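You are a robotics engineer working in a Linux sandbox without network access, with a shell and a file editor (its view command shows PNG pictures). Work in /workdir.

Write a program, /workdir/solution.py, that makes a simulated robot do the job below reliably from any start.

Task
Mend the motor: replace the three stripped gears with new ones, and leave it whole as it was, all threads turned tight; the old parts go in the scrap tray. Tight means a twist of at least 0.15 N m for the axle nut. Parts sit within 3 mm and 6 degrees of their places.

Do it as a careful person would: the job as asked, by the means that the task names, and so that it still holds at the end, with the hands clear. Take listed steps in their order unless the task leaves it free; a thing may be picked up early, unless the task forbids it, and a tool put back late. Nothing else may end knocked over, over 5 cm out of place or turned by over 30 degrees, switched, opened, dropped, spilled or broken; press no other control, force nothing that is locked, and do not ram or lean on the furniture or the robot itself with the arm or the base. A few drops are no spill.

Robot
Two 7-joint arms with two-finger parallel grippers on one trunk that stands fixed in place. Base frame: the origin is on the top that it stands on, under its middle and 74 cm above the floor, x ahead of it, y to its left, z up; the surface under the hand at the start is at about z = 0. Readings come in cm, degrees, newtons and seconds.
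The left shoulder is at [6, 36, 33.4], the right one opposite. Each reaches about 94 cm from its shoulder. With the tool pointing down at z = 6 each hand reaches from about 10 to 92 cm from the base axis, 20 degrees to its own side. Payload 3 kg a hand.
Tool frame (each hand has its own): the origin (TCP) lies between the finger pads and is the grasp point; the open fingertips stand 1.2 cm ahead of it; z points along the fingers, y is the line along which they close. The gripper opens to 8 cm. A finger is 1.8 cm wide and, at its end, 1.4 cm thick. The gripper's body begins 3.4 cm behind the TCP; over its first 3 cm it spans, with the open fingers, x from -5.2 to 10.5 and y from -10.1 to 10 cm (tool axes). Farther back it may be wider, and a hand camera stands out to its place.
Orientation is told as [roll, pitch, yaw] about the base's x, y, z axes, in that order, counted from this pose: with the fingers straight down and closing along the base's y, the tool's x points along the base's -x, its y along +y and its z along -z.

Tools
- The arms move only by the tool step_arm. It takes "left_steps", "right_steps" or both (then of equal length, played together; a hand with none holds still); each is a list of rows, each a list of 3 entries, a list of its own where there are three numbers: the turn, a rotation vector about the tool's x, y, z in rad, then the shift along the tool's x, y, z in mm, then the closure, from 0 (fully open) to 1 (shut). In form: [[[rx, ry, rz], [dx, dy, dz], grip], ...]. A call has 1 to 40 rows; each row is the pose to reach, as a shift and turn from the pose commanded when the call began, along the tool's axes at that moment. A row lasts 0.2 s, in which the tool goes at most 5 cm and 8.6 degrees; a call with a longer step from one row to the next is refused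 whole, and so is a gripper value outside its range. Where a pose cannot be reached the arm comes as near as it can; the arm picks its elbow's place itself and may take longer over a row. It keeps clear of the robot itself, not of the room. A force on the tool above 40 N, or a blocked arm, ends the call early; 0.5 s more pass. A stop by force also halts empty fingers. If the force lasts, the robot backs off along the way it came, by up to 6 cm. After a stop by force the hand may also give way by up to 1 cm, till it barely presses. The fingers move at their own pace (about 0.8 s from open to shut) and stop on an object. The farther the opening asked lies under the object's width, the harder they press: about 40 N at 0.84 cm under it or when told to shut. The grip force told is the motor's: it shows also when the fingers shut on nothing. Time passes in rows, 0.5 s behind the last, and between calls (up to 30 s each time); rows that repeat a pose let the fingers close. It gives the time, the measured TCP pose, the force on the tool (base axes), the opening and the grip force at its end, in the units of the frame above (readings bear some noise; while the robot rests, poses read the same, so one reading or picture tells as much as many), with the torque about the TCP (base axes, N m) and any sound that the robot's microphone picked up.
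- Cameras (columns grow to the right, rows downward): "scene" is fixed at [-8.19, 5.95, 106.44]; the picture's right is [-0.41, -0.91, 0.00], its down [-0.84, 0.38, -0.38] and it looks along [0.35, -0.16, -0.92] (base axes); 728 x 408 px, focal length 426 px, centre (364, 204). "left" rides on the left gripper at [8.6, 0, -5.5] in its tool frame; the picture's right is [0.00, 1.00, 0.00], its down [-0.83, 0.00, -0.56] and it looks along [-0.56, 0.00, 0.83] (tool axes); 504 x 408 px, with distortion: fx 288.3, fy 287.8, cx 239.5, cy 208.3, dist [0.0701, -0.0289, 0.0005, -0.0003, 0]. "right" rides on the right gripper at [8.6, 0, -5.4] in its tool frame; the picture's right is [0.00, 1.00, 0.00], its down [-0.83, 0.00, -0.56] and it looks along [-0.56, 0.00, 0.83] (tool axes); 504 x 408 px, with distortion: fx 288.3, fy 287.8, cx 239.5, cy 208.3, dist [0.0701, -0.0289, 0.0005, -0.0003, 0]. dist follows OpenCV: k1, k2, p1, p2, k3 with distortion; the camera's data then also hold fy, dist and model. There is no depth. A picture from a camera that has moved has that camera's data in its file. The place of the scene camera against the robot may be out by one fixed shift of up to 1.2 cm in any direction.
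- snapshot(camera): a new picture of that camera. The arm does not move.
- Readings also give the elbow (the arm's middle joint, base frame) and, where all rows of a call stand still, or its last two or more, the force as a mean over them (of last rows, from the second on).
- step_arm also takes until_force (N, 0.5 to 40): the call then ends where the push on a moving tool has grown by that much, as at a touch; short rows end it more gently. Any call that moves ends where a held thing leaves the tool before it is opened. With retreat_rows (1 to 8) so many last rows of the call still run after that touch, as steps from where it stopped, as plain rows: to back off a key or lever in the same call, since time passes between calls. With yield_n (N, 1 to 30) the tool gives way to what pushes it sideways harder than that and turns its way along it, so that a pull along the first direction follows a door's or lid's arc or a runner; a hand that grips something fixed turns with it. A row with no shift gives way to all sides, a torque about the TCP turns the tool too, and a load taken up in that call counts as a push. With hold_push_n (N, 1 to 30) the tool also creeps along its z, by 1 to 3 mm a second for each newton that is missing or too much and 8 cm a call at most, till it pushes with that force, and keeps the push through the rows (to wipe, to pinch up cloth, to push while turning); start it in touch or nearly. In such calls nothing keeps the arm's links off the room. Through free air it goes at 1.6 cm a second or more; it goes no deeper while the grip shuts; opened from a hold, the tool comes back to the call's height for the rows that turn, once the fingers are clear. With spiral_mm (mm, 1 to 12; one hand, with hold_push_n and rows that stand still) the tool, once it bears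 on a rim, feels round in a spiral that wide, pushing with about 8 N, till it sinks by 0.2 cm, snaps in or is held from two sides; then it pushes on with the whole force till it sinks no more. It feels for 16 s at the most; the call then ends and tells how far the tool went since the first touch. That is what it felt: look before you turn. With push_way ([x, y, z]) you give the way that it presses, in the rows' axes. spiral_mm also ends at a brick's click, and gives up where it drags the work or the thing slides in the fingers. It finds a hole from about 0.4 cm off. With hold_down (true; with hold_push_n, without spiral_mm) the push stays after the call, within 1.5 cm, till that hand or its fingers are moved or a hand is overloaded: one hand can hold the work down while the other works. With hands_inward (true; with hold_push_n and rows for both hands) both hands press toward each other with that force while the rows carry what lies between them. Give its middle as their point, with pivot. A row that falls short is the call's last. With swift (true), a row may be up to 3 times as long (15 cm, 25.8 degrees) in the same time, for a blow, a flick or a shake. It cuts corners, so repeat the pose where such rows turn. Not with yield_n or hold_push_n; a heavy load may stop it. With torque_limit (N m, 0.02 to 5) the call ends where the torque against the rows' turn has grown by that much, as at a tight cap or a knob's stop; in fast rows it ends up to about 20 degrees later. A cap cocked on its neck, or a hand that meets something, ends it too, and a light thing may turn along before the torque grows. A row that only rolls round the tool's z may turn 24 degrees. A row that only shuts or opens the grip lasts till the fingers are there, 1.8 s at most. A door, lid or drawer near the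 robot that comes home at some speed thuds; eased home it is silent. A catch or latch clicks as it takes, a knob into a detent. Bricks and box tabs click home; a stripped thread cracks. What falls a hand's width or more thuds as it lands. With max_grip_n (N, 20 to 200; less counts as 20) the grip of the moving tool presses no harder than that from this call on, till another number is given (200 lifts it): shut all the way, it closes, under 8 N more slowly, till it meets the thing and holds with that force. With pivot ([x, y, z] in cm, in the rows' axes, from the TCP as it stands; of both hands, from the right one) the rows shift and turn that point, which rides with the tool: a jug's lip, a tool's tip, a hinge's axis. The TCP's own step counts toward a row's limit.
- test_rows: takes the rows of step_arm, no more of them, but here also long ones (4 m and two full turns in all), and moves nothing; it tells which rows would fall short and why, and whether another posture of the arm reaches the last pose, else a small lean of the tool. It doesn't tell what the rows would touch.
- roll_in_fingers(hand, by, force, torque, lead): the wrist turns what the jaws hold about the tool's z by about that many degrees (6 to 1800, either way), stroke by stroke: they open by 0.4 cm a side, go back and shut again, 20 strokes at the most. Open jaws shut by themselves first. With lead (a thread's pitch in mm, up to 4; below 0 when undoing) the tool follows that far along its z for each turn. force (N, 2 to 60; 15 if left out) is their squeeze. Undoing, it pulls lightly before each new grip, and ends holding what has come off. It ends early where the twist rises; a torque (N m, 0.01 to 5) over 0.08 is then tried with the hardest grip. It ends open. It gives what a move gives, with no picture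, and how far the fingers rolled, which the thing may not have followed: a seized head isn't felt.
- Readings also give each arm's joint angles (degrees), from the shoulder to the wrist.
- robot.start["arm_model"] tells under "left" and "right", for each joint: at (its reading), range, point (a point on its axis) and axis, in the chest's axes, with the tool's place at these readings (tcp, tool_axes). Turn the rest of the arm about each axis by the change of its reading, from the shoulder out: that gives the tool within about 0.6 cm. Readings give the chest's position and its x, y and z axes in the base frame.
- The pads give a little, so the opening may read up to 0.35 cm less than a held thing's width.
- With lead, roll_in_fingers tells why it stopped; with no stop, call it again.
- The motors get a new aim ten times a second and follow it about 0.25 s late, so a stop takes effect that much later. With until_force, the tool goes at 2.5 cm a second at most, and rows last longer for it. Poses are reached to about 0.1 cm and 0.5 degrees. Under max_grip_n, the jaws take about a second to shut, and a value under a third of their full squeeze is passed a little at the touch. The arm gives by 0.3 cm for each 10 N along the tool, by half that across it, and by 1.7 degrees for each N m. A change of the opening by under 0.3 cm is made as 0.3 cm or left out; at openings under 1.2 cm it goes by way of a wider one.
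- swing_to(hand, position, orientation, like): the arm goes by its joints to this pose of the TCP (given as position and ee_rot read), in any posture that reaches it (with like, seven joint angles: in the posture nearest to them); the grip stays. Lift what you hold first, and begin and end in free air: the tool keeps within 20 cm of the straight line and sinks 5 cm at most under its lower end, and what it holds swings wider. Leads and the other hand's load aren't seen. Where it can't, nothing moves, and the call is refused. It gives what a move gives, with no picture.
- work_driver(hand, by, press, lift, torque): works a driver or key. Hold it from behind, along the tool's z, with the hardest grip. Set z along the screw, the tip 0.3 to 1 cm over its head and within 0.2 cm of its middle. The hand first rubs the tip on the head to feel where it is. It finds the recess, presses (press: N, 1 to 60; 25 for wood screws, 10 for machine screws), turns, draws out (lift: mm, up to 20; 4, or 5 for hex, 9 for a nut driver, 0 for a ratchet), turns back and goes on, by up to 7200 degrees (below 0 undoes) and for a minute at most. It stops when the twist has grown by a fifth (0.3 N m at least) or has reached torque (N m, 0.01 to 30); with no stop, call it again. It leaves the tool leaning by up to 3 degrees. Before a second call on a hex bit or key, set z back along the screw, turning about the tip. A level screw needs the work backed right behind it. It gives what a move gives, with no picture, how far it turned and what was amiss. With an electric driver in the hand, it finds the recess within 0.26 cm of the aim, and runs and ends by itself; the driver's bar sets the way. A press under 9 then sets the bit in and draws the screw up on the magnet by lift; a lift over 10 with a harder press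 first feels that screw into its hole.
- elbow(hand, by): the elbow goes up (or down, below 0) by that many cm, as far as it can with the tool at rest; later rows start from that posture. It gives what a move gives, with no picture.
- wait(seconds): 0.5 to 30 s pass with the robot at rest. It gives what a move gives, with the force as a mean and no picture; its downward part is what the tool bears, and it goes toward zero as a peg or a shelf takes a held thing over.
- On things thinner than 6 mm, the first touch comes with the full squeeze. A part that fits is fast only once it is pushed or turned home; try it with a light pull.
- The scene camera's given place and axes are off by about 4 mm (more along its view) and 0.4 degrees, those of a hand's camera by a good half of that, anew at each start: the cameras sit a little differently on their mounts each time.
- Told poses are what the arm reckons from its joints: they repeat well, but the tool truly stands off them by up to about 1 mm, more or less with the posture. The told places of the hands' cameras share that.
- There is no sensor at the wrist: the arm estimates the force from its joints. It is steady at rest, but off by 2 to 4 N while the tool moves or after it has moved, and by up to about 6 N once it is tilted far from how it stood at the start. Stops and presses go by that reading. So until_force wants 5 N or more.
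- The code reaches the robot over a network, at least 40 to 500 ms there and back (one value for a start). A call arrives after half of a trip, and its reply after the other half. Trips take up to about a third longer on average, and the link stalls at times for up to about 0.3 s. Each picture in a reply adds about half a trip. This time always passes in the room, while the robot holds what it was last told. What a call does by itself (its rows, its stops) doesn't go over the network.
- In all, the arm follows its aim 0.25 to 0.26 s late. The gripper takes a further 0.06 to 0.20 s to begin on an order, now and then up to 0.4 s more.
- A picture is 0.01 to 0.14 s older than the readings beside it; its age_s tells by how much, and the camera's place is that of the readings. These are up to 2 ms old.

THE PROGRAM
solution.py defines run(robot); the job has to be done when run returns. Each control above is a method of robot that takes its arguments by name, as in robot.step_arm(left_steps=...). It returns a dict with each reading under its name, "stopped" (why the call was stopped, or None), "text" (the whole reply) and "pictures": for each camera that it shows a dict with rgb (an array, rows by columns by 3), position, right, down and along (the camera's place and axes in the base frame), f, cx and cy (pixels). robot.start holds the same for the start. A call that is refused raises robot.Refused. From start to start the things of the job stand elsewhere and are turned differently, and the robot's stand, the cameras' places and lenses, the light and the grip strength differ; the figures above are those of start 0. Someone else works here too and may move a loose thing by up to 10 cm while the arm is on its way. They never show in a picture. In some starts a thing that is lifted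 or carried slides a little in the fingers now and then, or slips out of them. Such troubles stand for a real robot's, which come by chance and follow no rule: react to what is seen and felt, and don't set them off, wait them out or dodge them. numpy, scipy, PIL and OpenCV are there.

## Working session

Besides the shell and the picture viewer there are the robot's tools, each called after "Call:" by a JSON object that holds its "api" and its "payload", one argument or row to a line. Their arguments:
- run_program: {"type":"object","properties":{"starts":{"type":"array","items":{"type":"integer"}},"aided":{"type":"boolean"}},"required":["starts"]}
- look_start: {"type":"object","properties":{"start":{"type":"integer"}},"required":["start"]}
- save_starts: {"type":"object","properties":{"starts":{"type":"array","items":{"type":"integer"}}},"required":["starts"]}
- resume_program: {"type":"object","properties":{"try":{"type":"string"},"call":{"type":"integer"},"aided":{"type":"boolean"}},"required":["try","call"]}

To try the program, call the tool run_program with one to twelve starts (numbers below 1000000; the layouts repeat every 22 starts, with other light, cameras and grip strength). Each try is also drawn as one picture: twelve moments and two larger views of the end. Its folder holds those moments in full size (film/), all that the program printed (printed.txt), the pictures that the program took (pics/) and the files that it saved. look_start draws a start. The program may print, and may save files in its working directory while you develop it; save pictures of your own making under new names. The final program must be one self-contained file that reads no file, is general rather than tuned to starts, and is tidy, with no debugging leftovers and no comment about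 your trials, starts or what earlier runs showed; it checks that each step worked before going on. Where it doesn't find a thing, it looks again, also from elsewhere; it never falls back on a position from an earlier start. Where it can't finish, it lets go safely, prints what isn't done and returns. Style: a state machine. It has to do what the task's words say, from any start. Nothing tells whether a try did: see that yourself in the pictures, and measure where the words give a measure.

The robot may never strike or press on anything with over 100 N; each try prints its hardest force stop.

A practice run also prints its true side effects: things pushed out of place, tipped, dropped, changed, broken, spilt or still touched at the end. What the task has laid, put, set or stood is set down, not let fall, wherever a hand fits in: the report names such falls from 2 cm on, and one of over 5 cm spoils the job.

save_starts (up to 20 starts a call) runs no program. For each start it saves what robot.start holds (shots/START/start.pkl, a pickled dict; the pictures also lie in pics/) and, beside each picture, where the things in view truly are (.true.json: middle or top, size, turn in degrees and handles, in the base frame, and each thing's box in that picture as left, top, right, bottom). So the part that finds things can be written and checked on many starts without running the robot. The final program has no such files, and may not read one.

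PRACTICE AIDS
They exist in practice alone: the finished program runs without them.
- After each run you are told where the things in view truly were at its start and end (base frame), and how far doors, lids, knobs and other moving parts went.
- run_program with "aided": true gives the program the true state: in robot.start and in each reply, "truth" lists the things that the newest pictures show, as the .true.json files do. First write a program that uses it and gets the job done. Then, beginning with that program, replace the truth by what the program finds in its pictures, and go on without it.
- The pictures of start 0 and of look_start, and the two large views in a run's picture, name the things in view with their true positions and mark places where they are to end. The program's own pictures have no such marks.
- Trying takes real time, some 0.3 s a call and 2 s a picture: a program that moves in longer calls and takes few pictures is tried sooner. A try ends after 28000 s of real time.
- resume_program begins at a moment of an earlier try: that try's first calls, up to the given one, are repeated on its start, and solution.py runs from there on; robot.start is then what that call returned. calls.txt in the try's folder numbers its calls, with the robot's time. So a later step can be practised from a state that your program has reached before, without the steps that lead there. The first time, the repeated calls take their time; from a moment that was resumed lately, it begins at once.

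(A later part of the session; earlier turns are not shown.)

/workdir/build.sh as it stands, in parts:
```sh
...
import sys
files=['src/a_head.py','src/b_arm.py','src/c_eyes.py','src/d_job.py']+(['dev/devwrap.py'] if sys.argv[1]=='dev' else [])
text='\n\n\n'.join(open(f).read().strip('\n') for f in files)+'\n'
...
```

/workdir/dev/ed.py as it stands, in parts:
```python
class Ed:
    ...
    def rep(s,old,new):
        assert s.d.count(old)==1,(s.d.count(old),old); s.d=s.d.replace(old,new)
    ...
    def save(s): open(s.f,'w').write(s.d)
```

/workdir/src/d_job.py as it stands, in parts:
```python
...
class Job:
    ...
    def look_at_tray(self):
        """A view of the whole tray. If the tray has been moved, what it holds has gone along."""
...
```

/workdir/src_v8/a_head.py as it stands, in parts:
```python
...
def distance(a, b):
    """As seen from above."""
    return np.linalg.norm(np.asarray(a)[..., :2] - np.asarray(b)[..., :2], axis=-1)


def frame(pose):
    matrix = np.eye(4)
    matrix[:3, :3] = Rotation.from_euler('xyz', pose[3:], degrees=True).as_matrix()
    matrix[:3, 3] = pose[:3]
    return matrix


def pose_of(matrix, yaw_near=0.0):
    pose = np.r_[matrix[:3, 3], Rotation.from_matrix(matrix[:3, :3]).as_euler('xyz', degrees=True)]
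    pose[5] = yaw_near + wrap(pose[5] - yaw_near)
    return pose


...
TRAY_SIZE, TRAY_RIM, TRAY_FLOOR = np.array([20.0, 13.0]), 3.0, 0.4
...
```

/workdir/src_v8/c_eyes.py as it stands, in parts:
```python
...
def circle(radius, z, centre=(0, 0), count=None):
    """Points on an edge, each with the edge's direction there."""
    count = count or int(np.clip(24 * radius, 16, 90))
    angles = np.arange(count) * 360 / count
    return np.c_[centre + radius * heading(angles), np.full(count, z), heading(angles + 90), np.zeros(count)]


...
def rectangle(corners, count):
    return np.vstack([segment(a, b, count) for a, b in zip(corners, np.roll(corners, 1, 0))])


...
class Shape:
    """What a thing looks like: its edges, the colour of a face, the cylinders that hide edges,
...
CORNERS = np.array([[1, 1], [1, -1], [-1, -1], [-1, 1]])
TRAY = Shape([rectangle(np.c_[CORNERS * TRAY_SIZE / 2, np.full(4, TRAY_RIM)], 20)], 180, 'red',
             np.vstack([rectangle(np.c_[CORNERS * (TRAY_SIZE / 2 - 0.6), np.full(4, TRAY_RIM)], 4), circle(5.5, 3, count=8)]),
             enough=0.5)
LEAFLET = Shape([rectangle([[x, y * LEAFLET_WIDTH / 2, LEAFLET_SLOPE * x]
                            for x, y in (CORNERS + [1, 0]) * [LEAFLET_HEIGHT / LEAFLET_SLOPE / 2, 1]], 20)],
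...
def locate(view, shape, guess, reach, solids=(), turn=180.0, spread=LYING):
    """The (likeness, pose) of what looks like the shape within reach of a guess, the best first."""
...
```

```bash
cd /workdir && sed -n 421,830p src/d_job.py
```

```text
            part.pose = pose
        self.pegs = [part.pose[:2] for part in self.new]
        trays = locate(wide, TRAY, pose_at(axle + [8, 0], 0), 36)
        self.tray = trays[0][1] if trays else self.seek('scrap tray', TRAY, pose_at(axle + [8, 0], 0), 45, behind[1:])[1][0]
        self.bench = Bench([wide, front, beside])
        spots = self.parking(self.shell)
        if not spots:
            raise Setback('no room on the table')
        self.shell_spot = spots[0][0]
        print('  . SURVEY', home, self.arm.mount, self.tray, self.leaflet, self.shell_spot)  # dev
        return self.next_move

    def inspect_gearing(self):
        """The plate's arms lie on the pins, and each gear meshes with one tooth pointing straight outward."""
        self.plate.home = pose_at(self.axle, PLATE.seat)
        for yaw in (180, -120 * self.arm.side, -60 * self.arm.side):
            seen = self.seen_in_motor(self.plate, self.look_from(self.axle + 2 * heading(yaw + 180), yaw, CRUISE + 1))
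            if seen is not None:
                break
        else:
            self.plate.home = None
            raise Setback('retaining plate not found')
        self.plate.home = self.plate.pose = pose_at(self.axle, PLATE.seat, seen[5])
        for old, new in zip(self.old, self.new):
            outward = 180 + wrap(seen[5] - 180, 120) + 120 * old.pin
            old.home = old.pose = new.home = pose_at(self.axle + PIN_CIRCLE * heading(outward), OLD_GEAR.seat, outward)
        print('  . GEARING', seen)  # dev
        return self.next_move

    # ------------------------------------------------ states: taking a part

    def next_move(self):
        if self.shell_spot is None:
            return self.find_motor if self.axle is None else self.survey
        if not self.moves:
            return self.finish
        if self.part.home is None:
            return self.inspect_gearing
        return self.reach_into_motor if self.part.in_motor else self.reach_for_loose_part

    def reach_into_motor(self):
        part = self.part
        self.arm.opening = part.kind.opening
        grips = [raised(grip, part.pose[2] - part.kind.seat) for grip in self.motor_grips(part)]
        self.grip = self.travel(grips, lambda grip: max(CRUISE - grip[2], 2.5))
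        return self.grasp

    def reach_for_loose_part(self):
        part, kind = self.part, self.part.kind
        self.arm.opening = kind.width + (1.4 if part.upright else 1.8)
        self.grip = self.travel(self.bench_grips(part), HOVER)
        if not part.upright:
            return self.grasp
        seen = self.sightings(View(self.arm), part, part.pose, 12)
        if not seen:
            return self.search
        before, part.pose = part.pose, min(seen, key=lambda pose: distance(pose, part.pose))
        turn = {NUT: wrap(part.pose[5] - before[5], 60), PLATE: wrap(part.pose[5] - before[5], 120),
                SHELL: wrap(part.pose[5] - before[5])}.get(kind, 0)
        if distance(part.pose, before) > 1.5 or abs(turn) > 8:
            print('MOVED', kind.name, before, part.pose)  # dev
            self.setbacks += 1
            return self.reach_for_loose_part
        self.grip = grip_pose(kind, part.pose, self.grip[5] + turn, self.grip[4])
        return self.grasp

    def sweep(self, near):
        """Views that between them show the table within reach from two sides, beginning near a place."""
        spots = [np.array([x, self.axle[1] + aside, 0]) for x in (10, 30, 56) for aside in range(-54, 55, 18)]
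        spots = [(distance(spot, near), spot) for spot in spots if distance(spot, self.arm.shoulder) < 80]
        spots = [(spot, []) for spot in [np.r_[near[:2], 0], *cheapest_first(spots)]]
        for spot, yaws in spots[:1] + spots + spots[1:]:
            try:
                view = self.look_at(spot, (22, 30, 38), yaws)
            except Setback:
                continue
            yaws.append(view.yaw)
            yield view

    def search(self):
        part = self.part
        self.arm.opening = FULL_OPENING
        self.setbacks += 1
        if distance(part.pose, self.axle) < 9:
            for yaw in -self.arm.side * np.array([120, 210, 30]):
                seen = self.seen_in_motor(part, self.look_from(self.axle, yaw, CRUISE + 2))
                if seen is not None:
                    print('FOUND in motor', seen)  # dev
                    part.pose, part.in_motor = seen, True
                    return self.move_done if self.destination == self.fit and self.sits(part, seen) else self.next_move
        examined = []
        for view in self.sweep(part.pose):
            for point in self.clues(view, part)[:3]:
                if sum(np.linalg.norm(point - other) < 1 for other in examined) >= (3 if self.in_the_open(part.kind, point) else 1):
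                    continue
                examined.append(point)
                seen = self.examine(part, point, view)
                if seen is None:
                    continue
                print('FOUND', seen)  # dev
                within_reach = bool(self.bench_grips(replace(part, pose=seen)))
                scrapped = self.destination == self.scrap and self.in_tray(part.kind.middle(seen))
                if scrapped and not (part.fallen and within_reach and self.setbacks < PATIENCE // 2):
                    part.pose = seen
                    return self.move_done
                if within_reach:
                    part.pose = seen
                    return self.reach_for_loose_part
        self.setbacks += PATIENCE // 2
        raise Setback(f'{part.kind.name} not found')

    def grasp(self):
        arm, part = self.arm, self.part
        arm.move(raised(self.grip, 2.2), step=1.5)
        arm.feel_to(self.grip, step=0.3)
        if arm.pose[2] > self.grip[2] + 0.25:
            raise Setback('the fingers do not get down to the part')
        if not arm.can_follow([raised(arm.pose, HOVER)]):
            raise Setback('the arm could not lift the part from there')
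        if part.kind is NUT and part.in_motor:
            return self.unscrew
        arm.set_opening(0)
        if abs(arm.width - part.kind.width) > (0.3 if part.upright else 1.15):
            raise Setback('the fingers did not close on the part')
        return self.lift

    def unscrew(self):
        for _ in range(12):
            stop = self.arm.roll(-1080)
            self.part.pose = pose_at(self.axle, self.arm.pose[2] - NUT.grip_height, self.arm.pose[5])
            if 'come off' in stop:
                return self.lift
        raise Setback('the nut does not come off')

    def lift(self):
        arm, part, kind = self.arm, self.part, self.part.kind
        self.held = np.linalg.inv(frame(arm.pose)) @ frame(part.pose)
        unscrewed = kind is NUT and part.in_motor
        rise = AXLE_TOP + 1.5 - part.pose[2] if part.in_motor else 5
        part.in_motor = False
        arm.move(raised(arm.pose, 2.5), step=0.5)
        arm.move(raised(arm.pose, max(rise - 2.5, 0.5)), step=1.5)
        if unscrewed:
            arm.unwind()
        return self.carry

    def carry(self):
        self.measure_held()
        roll, pitch = self.hand_with_yaw(self.axle, 0, 0)[3:5] - [0, self.part.kind.lean]
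        least, most = self.part.kind.leeway
        if self.destination == self.fit and not (least < pitch < most and abs(roll) < min(most, 8)):
            self.setbacks += 1
            return self.set_aside
        return self.destination

    # ------------------------------------------------ states: placing a part

    def hand_for(self, pose, yaw_near):
        """The hand's pose that puts the held part at a pose."""
        return pose_of(frame(pose) @ np.linalg.inv(self.held), yaw_near)

    def hand_with_yaw(self, xy, z, yaw):
        """The hand's pose, near a yaw, that holds the part level at a place."""
        up = self.held[:3, 2]
        hand = np.r_[0, 0, 0, np.degrees(np.arctan2([up[1], -up[0]], [max(up[2], 0.5), up[2]])), yaw]
        hand[:3] = np.r_[xy[:2], z] - (frame(hand) @ self.held)[:3, 3]
        return hand

    def setting_down(self, xy, z, yaw, tip=0.0):
        """The hand's pose with the part on a surface, as near to level, or to the given tip, as the hand can lean."""
        hand = self.hand_with_yaw(xy, z, yaw)
        hand[3:5] = np.clip(hand[3:5] + [0, tip], [-8, LEANS[0] - 1], [8, LEANS[1] + 1])
        low = self.outline()
        return raised(hand, z - carried(frame(hand), low[low[:, 2] < 3])[:, 2].min())

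    def put_down(self, pose):
        self.arm.move(raised(pose, 3.4), step=1.5)
        self.arm.feel_to(raised(pose, 1.0), step=0.3)
        for _ in range(2):
            self.arm.feel_to(raised(pose, -0.5), step=0.12, force=6)
            if self.arm.pose[2] < pose[2] + 0.3:
                return self.let_go(HOVER)
        raise Setback('something lies in the way')

    def let_go(self, rise):
        arm, part = self.arm, self.part
        part.pose, part.fallen, self.held = pose_of(frame(arm.pose) @ self.held), False, None
        arm.set_opening(part.kind.opening)
        arm.move(raised(arm.pose, rise), step=1.5)

    def set_aside(self):
        part, spots = self.part, self.parking(self.part)
        poses = [self.setting_down(spot, 0, yaw) for spot, yaw in spots[:30:3]]
        if poses and abs(poses[0][4] - part.kind.lean) > 5:
            poses = [self.setting_down(spot, 0, yaw) for spot, _ in spots[:90:5] for yaw in self.arm.yaws(spot, 0, 30)]
            poses = self.ranked(poses, self.outline())[:20]
        yaw = self.travel(poses, HOVER)[5]
        spot = pose_of(frame(self.arm.pose) @ self.held)
        self.measure_held()
        self.put_down(self.setting_down(spot, 0, yaw))
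        seen = self.sightings(View(self.arm), part, at_height(part.pose, 0), 3) if slant(frame(part.pose)) < 12 else None
        if not seen:
            return self.search
        part.pose = seen[0]
        return self.move_done if self.destination == self.set_aside else self.next_move

    @property
    def scrapped(self):
        return [gear for gear in self.old if not gear.in_motor and gear is not self.part]

    def look_at_tray(self):
        """A view of the whole tray. If the tray has been moved, what it holds has gone along."""
        view = self.look_at(self.tray[:3], (22, 30, 38))
        found = locate(view, TRAY, self.tray, 12, turn=45)
        if found and (distance(found[0][1], self.tray) > 1.2 or abs(found[0][1][5] - self.tray[5]) > 6):
            shift, self.tray = frame(found[0][1]) @ np.linalg.inv(frame(self.tray)), found[0][1]
            print('TRAY MOVED', self.tray)  # dev
            for gear in self.scrapped:
                gear.pose = pose_of(shift @ frame(gear.pose))
        return view

    def scrap_poses(self):
        """The hand's poses that lay the held gear on the tray's floor, then those that lay it on another gear."""
        arm, points = self.arm, hand_points(OLD_GEAR.opening)
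        spots = [carried(frame(self.tray), np.array([along, across, TRAY_FLOOR]))
                 for along in np.linspace(-6.9, 6.9, 7) for across in np.linspace(-3.4, 3.4, 5)]
        spots = [spot for spot in spots if all(distance(spot, gear.pose) > 4.7 for gear in self.scrapped)]
        stacks = [gear.pose[:3] + [0, 0, OLD_GEAR.height] for gear in self.scrapped
                  if gear.upright and sum(distance(gear.pose, other.pose) < 2 for other in self.scrapped) == 1]
        poses = []
        for places in (sorted(spots, key=lambda spot: -distance(spot, arm.shoulder))[:12], stacks):
            options = [self.setting_down(place, place[2], yaw, tip)
                       for place in places for yaw in arm.yaws(place, 0, 15) for tip in (0, 12, 24, 36)]
            options = [pose for pose in options if cramp(arm, [pose, raised(pose, TRAY_HOVER)]) < 2.5]
            poses += self.ranked(options, points)[:12]
        return poses

    def scrap(self):
        arm, part = self.arm, self.part
        if self.setbacks:
            self.look_at_tray()
        pose = self.travel(self.scrap_poses(), TRAY_HOVER)
        if not self.setbacks and not tray_floor_round(View(arm), (frame(pose) @ self.held)[:2, 3]):
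            raise Setback('the tray is not seen in its place')
        self.put_down(pose)
        stacked = any(distance(part.pose, gear.pose) < 2 for gear in self.scrapped)
        view = View(arm)
        seen = locate(view, SHAPES[OLD_GEAR], pose_at(part.pose, TRAY_FLOOR + stacked * OLD_GEAR.height), 2.5)
        if not seen:
            return self.search
        part.pose = seen[0][1]
        if not tray_floor_round(view, part.pose):
            raise Setback('the gear does not lie in the tray')
        return self.move_done

    def seat_pose(self, yaw):
        """The hand's pose, near a yaw, that holds the part in its place in the motor."""
        kind, home = self.part.kind, self.part.home
        hand = self.hand_with_yaw(home, kind.seat, yaw)
        if kind in (NUT, SPACER):
            return hand
        natural = pose_of(frame(hand) @ self.held)[5]
        turn = wrap(home[5] - natural, 360 if kind is SHELL else SHAPES[kind].period)
        return self.hand_for(pose_at(home, kind.seat, natural + turn), yaw + turn)

    def fit(self):
        arm, part, kind = self.arm, self.part, self.part.kind
        goal = self.travel([self.seat_pose(grip[5]) for grip in self.motor_grips(part)], AXLE_TOP + 1.8 - kind.seat)
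        self.measure_held()
        goal = self.seat_pose(goal[5])
        entry = raised(goal, kind.entry - kind.seat)
        arm.move(raised(entry, 1.2), step=1.5)
        arm.move(raised(entry, 0.4), step=0.4)
        for force in (7, 10):
            arm.feel_to(raised(entry, -0.6), step=0.1, force=force)
            if arm.pose[2] < entry[2] - (0.15 if kind is NUT else 0.35):
                break
            print('AGAIN', kind.name, arm.pose - entry)  # dev
        else:
            print('SPIRAL', kind.name, arm.pose - entry)  # dev
            arm.feel_round(3)
            if arm.pose[2] > entry[2] - 0.15:
                raise Setback('the bore does not find its post')
        if kind is NUT:
            return self.screw_on
        self.push_home(goal)
        print('  . FIT', kind.name, arm.pose - goal)  # dev
        part.in_motor = True
        self.let_go(CRUISE - arm.pose[2])
        return self.check_seat

    def push_home(self, goal):
        """Slides the part down its post. Where it catches, the hand feels round; where it is keyed, the hand twists."""
        arm, kind = self.arm, self.part.kind
        twists = [sign * by * (1.7 if kind is NEW_GEAR else 1) for by in (1, 2, 3, 4) for sign in (1, -1)]
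        twist = 0
        for _ in range(10):
            arm.feel_to(raised(turned(goal, twist), -0.1), step=0.2, force=10)
            short = arm.pose[2] - goal[2]
            if short < 0.35:
                return
            if abs(short - kind.keyed) > 0.25:
                print('CAUGHT', kind.name, arm.pose - goal)  # dev
                arm.feel_round(2)
                if arm.pose[2] - goal[2] < 0.35 or arm.pose[2] - goal[2] > short - 0.1:
                    break
            elif twists:
                twist = twists.pop(0)
                print('TWIST', kind.name, twist, arm.pose - goal)  # dev
                arm.move(raised(arm.pose, 0.3), at_height(turned(goal, twist), arm.pose[2] + 0.4), step=0.2)
        if arm.pose[2] > goal[2] + 0.55:
            raise Setback('it does not go home')

    def screw_on(self):
        arm, nut = self.arm, self.nut
        self.held, nut.in_motor = None, True
        for _ in range(12):
            stop = arm.roll(1080, torque=NUT_TORQUE)
            print('  . ROLL', stop, arm.pose[2])  # dev
            if 'twist' in stop:
                break
        nut.pose = pose_at(self.axle, arm.pose[2] - NUT.grip_height)
        arm.opening = NUT.opening
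        arm.move(at_height(arm.pose, CRUISE + 1), step=1.5)
        arm.unwind()
        if 'twist' not in stop:
            raise Setback('the nut does not come tight')
        return self.check_seat

    def check_seat(self):
        part = self.part
        for turn in (0, 40, -40, 80):
            yaw = self.arm.pose[5] if not turn else -120 * self.arm.side + turn
            upright = not turn and abs(self.arm.pose[4]) < 20
            seen = self.seen_in_motor(part, None if upright else self.look_from(self.axle, yaw, CRUISE + 1))
            if seen is not None:
                print('  . SEAT', part.kind.name, seen - part.home)  # dev
                part.pose = seen
                if self.sits(part, seen):
                    return self.move_done
        if seen is None:
            part.in_motor = False
            return self.search
        raise Setback('it does not sit in its place')

    # ------------------------------------------------ states: setbacks and the end

    def rise_clear(self):
        """Goes straight up, leaning away from the robot's nearer base where that is in the way."""
        arm = self.arm
        below = arm.pose[2] - pose_of(frame(arm.pose) @ self.held)[2] if self.held is not None else 1.5
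        height = AXLE_TOP + 1.8 + below if self.axle is None or distance(arm.pose, self.axle) < 12 else HOVER + 2 + below
        if arm.pose[2] > height:
            return
        base = min(SHOULDERS.values(), key=lambda xy: distance(xy, arm.pose))
        starts = [leaned(arm.pose, bearing(arm.pose[:2] - base), by) for by in (0, 6, 12)]
        paths = [[start, arm.drawn_in(at_height(start, height))] for start in starts]
        arm.move(*next(filter(arm.can_follow, paths), paths[0]), step=1.0)

    def recover(self):
        arm = self.arm
        View(arm)  # dev
        if self.held is None and arm.opening == 0:
            arm.set_opening(self.part.kind.opening)
        self.rise_clear()
        if arm.twist > MOST_TWIST or self.setbacks % 4 == 3:
            arm.untwist()
        if self.held is not None:
            return self.carry
        return self.search if self.shell_spot is not None and self.moves and not self.part.in_motor else self.next_move

    def give_up(self):
        """Puts down what the hand holds and withdraws."""
        self.attempt(self.rise_clear)
        if self.held is not None:
            self.attempt(self.set_aside)
        self.attempt(self.withdraw)
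        print('Not done:', ', '.join(f'{move.__name__} {part.kind.name}' for part, move in self.moves) or 'the last check')
        return None

    def withdraw(self):
        if self.held is not None:
            self.arm.feel_to(raised(self.arm.pose, -carried(frame(self.arm.pose), self.outline())[:, 2].min()))
            self.let_go(HOVER)
        self.arm.move(self.arm.drawn_in(at_height(self.arm.pose, max(self.arm.pose[2], CRUISE + 5))))

    def finish(self):
        """Looks once more whether the old gears still lie in the tray, and leaves the hand clear of everything."""
        view = self.look_at_tray() if self.unchecked else None
        while self.unchecked:
            gear = self.unchecked.pop()
            top = carried(frame(gear.pose), SHAPES[OLD_GEAR].face)
            if (view.coloured('red', top) + view.coloured('table', top)).mean() > 0.6:
                print('RECHECK', gear.pose)  # dev
                self.moves = [(gear, self.scrap)]
                return self.search
        self.withdraw()
        print('The motor is mended.')
        return None


def run(robot):
    Job(robot).run()
```

```bash
cd /workdir && cat src/b_arm.py; cat dev/devwrap.py; cat dev/sum.sh dev/final.py
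```

```text
# ---------------------------------------------------------------- the arms

TOOL_AXES = np.array([-1.0, 1.0, -1.0])
SIDES = {'left': 1, 'right': -1}
SHOULDERS = {name: np.array([6.0, 36.0 * side]) for name, side in SIDES.items()}
SHOULDER_HEIGHT, FOREARM_BULGE = 33.4, 8.8
SPANS = (22.0, 68.5)        # the range between shoulder and wrist, less the bulge
WRIST = np.array([0.0, 0.0, 20.7])
FULL_OPENING = 8.0


class Arm:
    """One arm. Every move is reckoned from the measured pose, which takes out its lag."""

    def __init__(self, robot, name):
        self.robot, self.name = robot, name
        self.side, self.shoulder = SIDES[name], SHOULDERS[name]
        self.read(robot.start)
        self.opening = self.width
        self.camera_place = carried(np.linalg.inv(frame(self.pose)), np.array(robot.start['pictures'][name]['position']))
        self.mount = np.zeros(6)    # how the camera truly sits, seen from its told place
        self.greys = []             # the colours that the camera has given to the grey fingers

    def read(self, reply):
        def reading(key):
            return np.array(reply[f'{self.name}_{key}'], float)
        self.pose, self.joints = np.r_[reading('position'), reading('ee_rot')], reading('joint angles')
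        wrist_yaw = bearing(self.pose[:2] - self.shoulder) + self.side * self.joints[6]
        self.pose[5] = wrist_yaw + wrap(self.pose[5] - wrist_yaw)
        self.width, self.squeeze = reading('grip_width'), reading('grip_force')
        return reply

    def easy_yaw(self, xy):
        """The yaw at which the wrist is in the middle of its range there."""
        return bearing(xy[:2] - self.shoulder) - 40 * self.side

    def yaws(self, xy, near, period=360.0):
        """The yaws, whole periods from the given one, that the wrist can take there."""
        middle = self.easy_yaw(xy)
        first = middle + wrap(near - middle, period)
        steps = np.arange(-(360 // period), 360 // period + 1)
        return [yaw for yaw in first + period * steps if abs(yaw - middle) < 170]

    def drawn_in(self, pose):
        """The pose, moved toward the shoulder as far as the arm's length asks."""
        wrist = carried(frame(pose), WRIST)
        reach = FOREARM_BULGE + np.sqrt(max(SPANS[1] ** 2 - (wrist[2] - SHOULDER_HEIGHT) ** 2, 0))
        inward = heading(bearing(self.shoulder - wrist[:2]))
        return pose + np.r_[max(distance(wrist, self.shoulder) - reach, 0) * inward, 0, 0, 0, 0]

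    def rows(self, poses):
        back = np.linalg.inv(frame(self.pose))
        grip = float(np.clip(1 - self.opening / FULL_OPENING, 0, 1))
        rows, turn = [], np.zeros(3)
        for pose in poses:
            change = back @ frame(pose)
            before, turn = turn, Rotation.from_matrix(change[:3, :3]).as_rotvec()
            if np.linalg.norm(turn - before) > np.pi:
                turn = turn * (1 - 2 * np.pi / np.linalg.norm(turn))
            rows.append([(turn * TOOL_AXES).tolist(), (10 * change[:3, 3] * TOOL_AXES).tolist(), grip])
        return {f'{self.name}_steps': rows}

    def keeping_hold(self, control, **arguments):
        """Runs a control of the robot and notices if a held part is lost on the way."""
        holding = self.opening == 0 and self.width > 0.6
        reply = self.read(control(**arguments))
        if holding and (self.width < 0.6 or 'left the' in (reply['stopped'] or '')):
            raise Slipped('the part has left the fingers')
        return reply

    def step(self, poses, **options):
        return self.keeping_hold(self.robot.step_arm, **self.rows(poses), **options)

    def can_follow(self, path):
        line = line_through([self.pose, *path], step=100, turn=80)
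        return 'every row is in reach' in self.robot.test_rows(**self.rows(line))['text']

    def move(self, *path, step=3.5):
        """Goes through free air."""
        line = line_through([self.pose, *path], step, turn=7.0)
        for first in range(0, len(line), 22):
            reply = self.step(line[first:first + 22])
            if reply['stopped'] or np.linalg.norm(self.pose[:3] - line[:first + 22][-1][:3]) > 1:
                raise Setback(reply['stopped'] or 'a pose is out of reach')

    def feel_to(self, pose, step=0.15, force=7):
        """Goes slowly till the pose is reached or the hand meets something. True at a touch."""
        step = max(step, np.linalg.norm(pose[:3] - self.pose[:3]) / 36)
        return bool(self.step(line_through([self.pose, pose], step, turn=1.5), until_force=force)['stopped'])

    def feel_round(self, width_mm):
        """Presses down lightly and circles till what the hand holds sinks."""
        down = -frame(self.pose)[2, :3] * TOOL_AXES
        self.step([self.pose] * 3, hold_push_n=8, spiral_mm=width_mm, push_way=down.tolist())

    def set_opening(self, opening):
        self.opening = opening
        self.step([self.pose])

    def roll(self, by, **options):
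        lead = THREAD_PITCH_MM if by > 0 else -THREAD_PITCH_MM
        reply = self.read(self.robot.roll_in_fingers(hand=self.name, by=by, force=30, lead=lead, **options))
        self.opening = 0 if self.squeeze > 5 else self.width
        return reply['stopped'] or ''

    def unwind(self):
        """Turns the wrist to the middle of its range."""
        self.move(pose_at(self.pose, self.pose[2], self.easy_yaw(self.pose)))

    def swing_to(self, pose, joints):
        self.keeping_hold(self.robot.swing_to, hand=self.name, position=pose[:3].tolist(),
                          orientation=wrap(pose[3:]).tolist(), like=joints)

    @property
    def twist(self):
        """How far the upper arm has rolled out of the posture with the elbow at the top."""
        return abs(self.joints[2])

    def raise_elbow(self):
        self.keeping_hold(self.robot.elbow, hand=self.name, by=15)

    def untwist(self):
        """Swings the arm, high over the table, into a posture with all its joints far from their ends."""
        self.step(line_through([self.pose, self.drawn_in(at_height(self.pose, max(self.pose[2], 42)))], step=2.5, turn=7))
        if self.pose[2] < 24:
            raise Setback('the arm does not get clear of the table')
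        spot = self.shoulder + 42 * heading(-35 * self.side)
        self.swing_to(pose_at(spot, 46, self.easy_yaw(spot)), [35, -15, 0, 115, 0, 80, -40])

    def rest(self):
        """Goes up and outward, where it leaves the whole table to the other arm."""
        self.move(at_height(self.pose, max(self.pose[2], 45)))
        self.swing_to(np.array([39, 41 * self.side, 60, -12 * self.side, 0, 0]), [20, -35, -22, 108, 0, 107, 0])


# ---------------------------------------------------------------- clearance

def hand_points(opening):
    """Points on the outside of the fingers, the gripper's body, its camera and the wrist."""
    def block(xs, ys, zs):
        return np.stack(np.meshgrid(xs, ys, zs), -1).reshape(-1, 3)
    both = np.array([-1, 1])
    around = heading(np.arange(0, 360, 45))
    return np.vstack([
        block([-0.9, 0, 0.9], np.outer(opening / 2 + np.array([0, 0.7, 1.4]), both), [-1.2]),
        block(1.0 * both, (opening / 2 + 1.7) * both, [0.7]),
        block(1.1 * both, (opening / 2 + 2.8) * both, [2.4]),
        block(2.2 * both, np.linspace(-10.1, 10.1, 9), [3.4, 10]),
        block([5.2], 1.7 * both, [4.5, 9]),
        block([-10.5, -8, -5], 2.3 * both, [3.6, 9]),
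        *[np.c_[6.5 * around, np.full(8, z)] for z in (12, 19, 26)]])


def table_top(points):
    return points[..., 2] + 3


def post(xy, radius, top):
    return lambda points: np.maximum(distance(points, xy) - radius, points[..., 2] - top)


def tray_walls(pose):
    def gap(points):
        along, across, z = local(pose, points)
        outside = np.maximum(abs(along) - TRAY_SIZE[0] / 2, abs(across) - TRAY_SIZE[1] / 2)
        return np.maximum(abs(outside + 0.2) - 0.3, z - TRAY_RIM)
    return gap


def board_slab(pegs):
    pose = pose_at(np.mean(pegs, 0), 0, bearing(pegs[-1] - pegs[0]))

    def gap(points):
        along, across, z = local(pose, points)
        return np.max([abs(along) - BOARD_SIZE[0] / 2, abs(across) - BOARD_SIZE[1] / 2, 5 * (z - BOARD_TOP + 0.2)], 0)
    return gap


def leaflet_wedge(pose):
    def gap(points):
        depth, across, z = local(pose, points)
        face = (z - LEAFLET_SLOPE * depth) / np.hypot(1, LEAFLET_SLOPE)
        return np.max([face, abs(across) - LEAFLET_WIDTH / 2, depth - LEAFLET_DEPTH, z - LEAFLET_HEIGHT], 0)
    return gap


def riding(points, poses):
    """Where points that ride with the hand are at each of the poses."""
    turns = Rotation.from_euler('xyz', poses[:, 3:], degrees=True).as_matrix()
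    return np.einsum('nij,kj->nki', turns, points) + poses[:, None, :3]


def forearm_points(arm, poses):
    """Points on the forearm's lower end, which bulges out to the right of the way the arm reaches."""
    wrists = riding(WRIST[None], poses)
    offsets = np.stack(np.meshgrid([-14, -FOREARM_BULGE, -4], [-13, -6, 4], [-5.5, 3]), -1).reshape(-1, 3)
    return riding(offsets, np.c_[wrists[:, 0], np.zeros((len(poses), 2)), bearing(wrists[:, 0, :2] - arm.shoulder)])


def cramp(arm, poses):
    """By how much the wrist comes nearer to its own shoulder, or goes farther from it, than suits the elbow."""
    wrists = riding(WRIST[None], np.atleast_2d(poses))[:, 0]
    span = np.hypot(distance(wrists, arm.shoulder) - FOREARM_BULGE, wrists[:, 2] - SHOULDER_HEIGHT)
    return max(0.0, SPANS[0] - span.min(), span.max() - SPANS[1])


# ---- development wrapper
import pickle as _pk, time as _tm, sys as _sys, traceback as _tb
_CHAOS = 0.0
_ONLY = None
_SEED = 5
_TIP = False
if _TIP:
    _set_aside, _survey = Job.set_aside, Job.survey
    def survey(self):
        state = _survey(self)
        self.moves = [(self.nut, self.set_aside), (self.spacer, self.set_aside)]
        self.unchecked = []; self.tipped = set()
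        return state
    def set_aside(self):
        if self.part.kind.name not in self.tipped:
            self.tipped.add(self.part.kind.name); rng = self.robot.rng; arm = self.arm
            spot = self.shell_spot + rng.uniform(-4, 4, 2) + [4, 0]
            goals = [pose_at(spot, rng.uniform(9, 13), arm.easy_yaw(spot) + arm.side * rng.uniform(-10, 150), rng.uniform(65, 85)) for _ in range(200)]
            goals = [g for g in goals if self.gaps(self.outline(), g).min() > 2.5]
            self.travel([pose_at(spot, 16, arm.easy_yaw(spot))], 0)
            for g in goals[:20]:
                if arm.can_follow([pose_at(spot, 16, g[5]), at_height(g, 16), g]):
                    arm.move(pose_at(spot, 16, g[5]), at_height(g, 16), g); print('TIP drop', g)
                    arm.set_opening(4); held, self.held = self.held, None
                    self.part.pose = pose_of(frame(arm.pose) @ held)
                    arm.move(at_height(g, 18), pose_at(spot, 18, g[5]))
                    raise Setback('tipped on purpose')
        return _set_aside(self)
    Job.set_aside, Job.survey = set_aside, survey
def _job():
    fr = _sys._getframe(1); last = None
    while fr is not None:
        if fr.f_code.co_name == 'attempt': return fr.f_locals['self'], last
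        last = fr.f_code.co_name; fr = fr.f_back
    return None, ''
class _Log:
    def chaos(self, kw):
        job, state = _job()
        if not _CHAOS or job is None or job.held is None or len(kw) > 1 or state not in ('lift', 'set_aside', 'scrap', 'fit'): return False
        key = list(kw)[0]; rows = kw[key]; move = len(job.moves)
        if move not in self.plan:
            self.plan[move] = int(self.rng.integers(3, 36)) if self.rng.random() < _CHAOS and (_ONLY is None or job.part.kind.name in _ONLY) else 10 ** 6
        if rows[0][2] < 1 or len(rows) < 2: return False
        k = self.plan[move]; self.plan[move] -= len(rows)
        if k >= len(rows): return False
        self.plan[move] = 10 ** 6
        g = 1 - (job.arm.width + 1.2) / 8
        kw[key] = rows[:k] + [[r[0], r[1], g] for r in rows[k:k + 3]]
        return True
    def __init__(self, robot):
        self.plan = {}; self.hard = []; self.rng = np.random.default_rng(int(robot.start['pictures']['scene']['rgb'].sum()) + _SEED)
        self._r = robot; self.start = robot.start; self.Refused = robot.Refused; self.last = dict(robot.start); self.n = 0; self.k = 0; self.t0 = _tm.time()
    def __getattr__(self, name):
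        f = getattr(self._r, name)
        def call(**kw):
            drop = name == 'step_arm' and self.chaos(kw)
            r = f(**kw); self.n += 1
            if drop:
                r = dict(f(**{list(kw)[0]: [[[0, 0, 0], [0, 0, 0], 1]]})); r['stopped'] = 'CHAOS the held thing left the tool'; self.n += 1
                print('CHAOS drop')
            if name == 'test_rows':
                t = r['text']
                if 'every row' not in t: print('   test:', t[:150].replace('\n', ' '))
                return r
            self.last.update(r)
            if name == 'snapshot':
                cam = kw['camera']; p = dict(r['pictures'][cam]); p['truth'] = r.get('truth'); p['cam'] = cam
                if cam != 'scene':
                    p['tcp'] = self.last[cam + '_position']; p['ee'] = self.last[cam + '_ee_rot']; p['width'] = self.last[cam + '_grip_width']; p['squeeze'] = self.last[cam + '_grip_force']
                job, p['state'] = _job()
                p['part'] = job.moves[0][0].kind.name if job is not None and job.moves else ''
                tag = f"s{self.k:03d}_{p['state']}_{p['part'].split(' ')[0]}"; self.k += 1
                rgb = p.pop('rgb'); _pk.dump(p, open(tag + '.pkl', 'wb')); cv2.imwrite(tag + '.png', rgb[..., ::-1])
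                print('   pic', tag, f'(call {self.n})')
                return r
            hand = kw.get('hand') or ('left' if 'left_steps' in kw else 'right' if 'right_steps' in kw else None)
            msg = ' '.join(str(r[hand + '_' + k]).replace(' ', '') for k in ('position', 'ee_rot', 'force', 'grip_width', 'joint angles')) if hand else ''
            std = ('t:', 'chest', 'taken', 'head pan', 'stopped') + tuple(h + k for h in ('left', 'right') for k in ('_position', '_ee_rot', '_force:', '_mean', '_torque', '_grip_', '_joint', '_elbow', ' joints allow'))
            extra = [l[:160] for l in r['text'].split('\n') if not l.startswith(std + ('stops so far', 'hardest press')) and not (name == 'elbow' and 'out of reach' in l)]
            hard = [l[:160].split(',')[-1] for l in r['text'].split('\n') if l.startswith(('stops so far', 'hardest press')) and 'hardest' in l]
            if hard != self.hard and hard: print('HARD', name, hard)
            if 'leant' in r['text']: print('LEANT')
            self.hard = hard
            stop = (r['stopped'] or '').replace('the force on the tool changed by as much as was asked', 'touch').split('; the commanded')[0]
            print('  #', self.n, r.get('t'), f'r{_tm.time() - self.t0:.0f}', name if name != 'step_arm' else '', {k: v for k, v in kw.items() if 'steps' not in k and k not in ('hand', 'like', 'position', 'orientation')} or '', msg, 'STOP ' + stop if stop else '', extra or '')
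            return r
        return call
_run = run
def run(robot):
    np.set_printoptions(precision=2, suppress=True, linewidth=200)
    t = _tm.time(); out = _sys.stdout; _sys.stdout = open('log.txt', 'w', buffering=1)
    try: _run(_Log(robot))
    except Exception: _tb.print_exc(file=_sys.stdout)
    print('real seconds', round(_tm.time() - t))
    _sys.stdout.close(); _sys.stdout = out
    lines = [l[:140] for l in open('log.txt').read().split('\n') if l and not l.startswith(('  #', '   pic', '   test', 'STATE', '  .'))]
    print('\n'.join(lines[-3:-1]))
#!/bin/bash
# sum.sh runprefix : the notable lines of each log
for d in runs/$1*; do echo "== $d $(grep -c '^STATE' $d/log.txt) states, t=$(grep '^  # ' $d/log.txt | tail -1 | awk '{print $3}')"; awk '/^STATE/{s=$2" "$3} /^  # /{n=$2} !/^(  #|   pic|   test|STATE|  \.|SPIRAL)/{print "  ["n" "s"] "$0}' $d/log.txt | sed 's/np.float64//g' | cut -c1-${2:-170}; done
import sys,glob,pickle,numpy as np
for d in sorted(glob.glob('/workdir/runs/'+sys.argv[1]+'*')):
    first={}; last={}
    for f in sorted(glob.glob(d+'/s*.pkl')):
        p=pickle.load(open(f,'rb'))
        for t in p['truth'] or []:
            if t['name']=='retaining plate':
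                first.setdefault('plate',t); last['plate']=t
        g=[t for t in p['truth'] or [] if t['name']=='planet gear' and t['centre'][2]>8 and t['centre'][2]<9.5]
        if len(g)==3: last['g']=[(t['centre'][2],t['yaw'],t['tilt']) for t in g]
    print(d[-12:],first['plate']['centre'],first['plate']['yaw'],'->',last['plate']['centre'],last['plate']['yaw'],last.get('g'))
```

```bash
cd /workdir && cat dev/ed.py && python - <<'P'
import sys; sys.path.insert(0,'dev')
from ed import Ed
e=Ed('c_eyes.py')
e.rep("""TRAY = Shape([rectangle(np.c_[CORNERS * TRAY_SIZE / 2, np.full(4, TRAY_RIM)], 20)], 180, 'red',
             np.vstack([rectangle(np.c_[CORNERS * (TRAY_SIZE / 2 - 0.6), np.full(4, TRAY_RIM)], 4), circle(5.5, 3, count=8)]),
             enough=0.5)
""","""

def tray_rim(inset, count):
    return rectangle(np.c_[CORNERS * (TRAY_SIZE / 2 - inset), np.full(4, TRAY_RIM)], count)


TRAY_FACE = np.vstack([tray_rim(0.6, 4), circle(5.5, TRAY_RIM, count=8)])
TRAY = Shape([tray_rim(0, 20)], 180, 'red', TRAY_FACE, enough=0.5)
NEAR_TRAY = Shape([tray_rim(0, 20), tray_rim(0.3, 20)], 180, 'red', TRAY_FACE, enough=0.5)
""")
e.save()
e=Ed('d_job.py')
e.rep("""        found = locate(view, TRAY, self.tray, 12, turn=45)
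        if found and (distance(found[0][1], self.tray) > 1.2 or abs(found[0][1][5] - self.tray[5]) > 6):
            shift, self.tray = frame(found[0][1]) @ np.linalg.inv(frame(self.tray)), found[0][1]
            print('TRAY MOVED', self.tray)  # dev
            for gear in self.scrapped:
                gear.pose = pose_of(shift @ frame(gear.pose))
        return view
""","""        found = locate(view, NEAR_TRAY, self.tray, 12, turn=45)
        before, self.tray = self.tray, found[0][1] if found else self.tray
        print('  . TRAY', found[:1], before)  # dev
        if distance(self.tray, before) > 1.2 or abs(self.tray[5] - before[5]) > 6:
            print('TRAY MOVED', self.tray)  # dev
            for gear in self.scrapped:
                gear.pose = pose_of(frame(self.tray) @ np.linalg.inv(frame(before)) @ frame(gear.pose))
        return view
""")
e.rep("""        print('  . SURVEY', home, self.arm.mount, self.tray, self.leaflet, self.shell_spot)  # dev
""","""        print('  . SURVEY', home, self.arm.mount, self.tray, self.leaflet, self.shell_spot)  # dev
        self.look_at_tray()
""")
e.save()
P
./build.sh dev; ls -t dev/*.py | head -5; ls runs | tail -15
```

```text
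class Ed:
    def __init__(s,f): s.f='/workdir/src/'+f; s.d=open(s.f).read()
    def rep(s,old,new):
        assert s.d.count(old)==1,(s.d.count(old),old); s.d=s.d.replace(old,new)
    def between(s,a,b,new):
        assert s.d.count(a)==1,(s.d.count(a),a); i=s.d.index(a); j=s.d.index(b,i); s.d=s.d[:i]+new+s.d[j:]
    def save(s): open(s.f,'w').write(s.d)
dev/t49.py
dev/t48.py
dev/t47.py
dev/t46.py
dev/devwrap.py
037_start261
037_start262
038_start244
038_start263
038_start264
038_start265
038_start266
038_start267
038_start268
038_start269
038_start270
038_start271
038_start272
038_start273
039_start262
```

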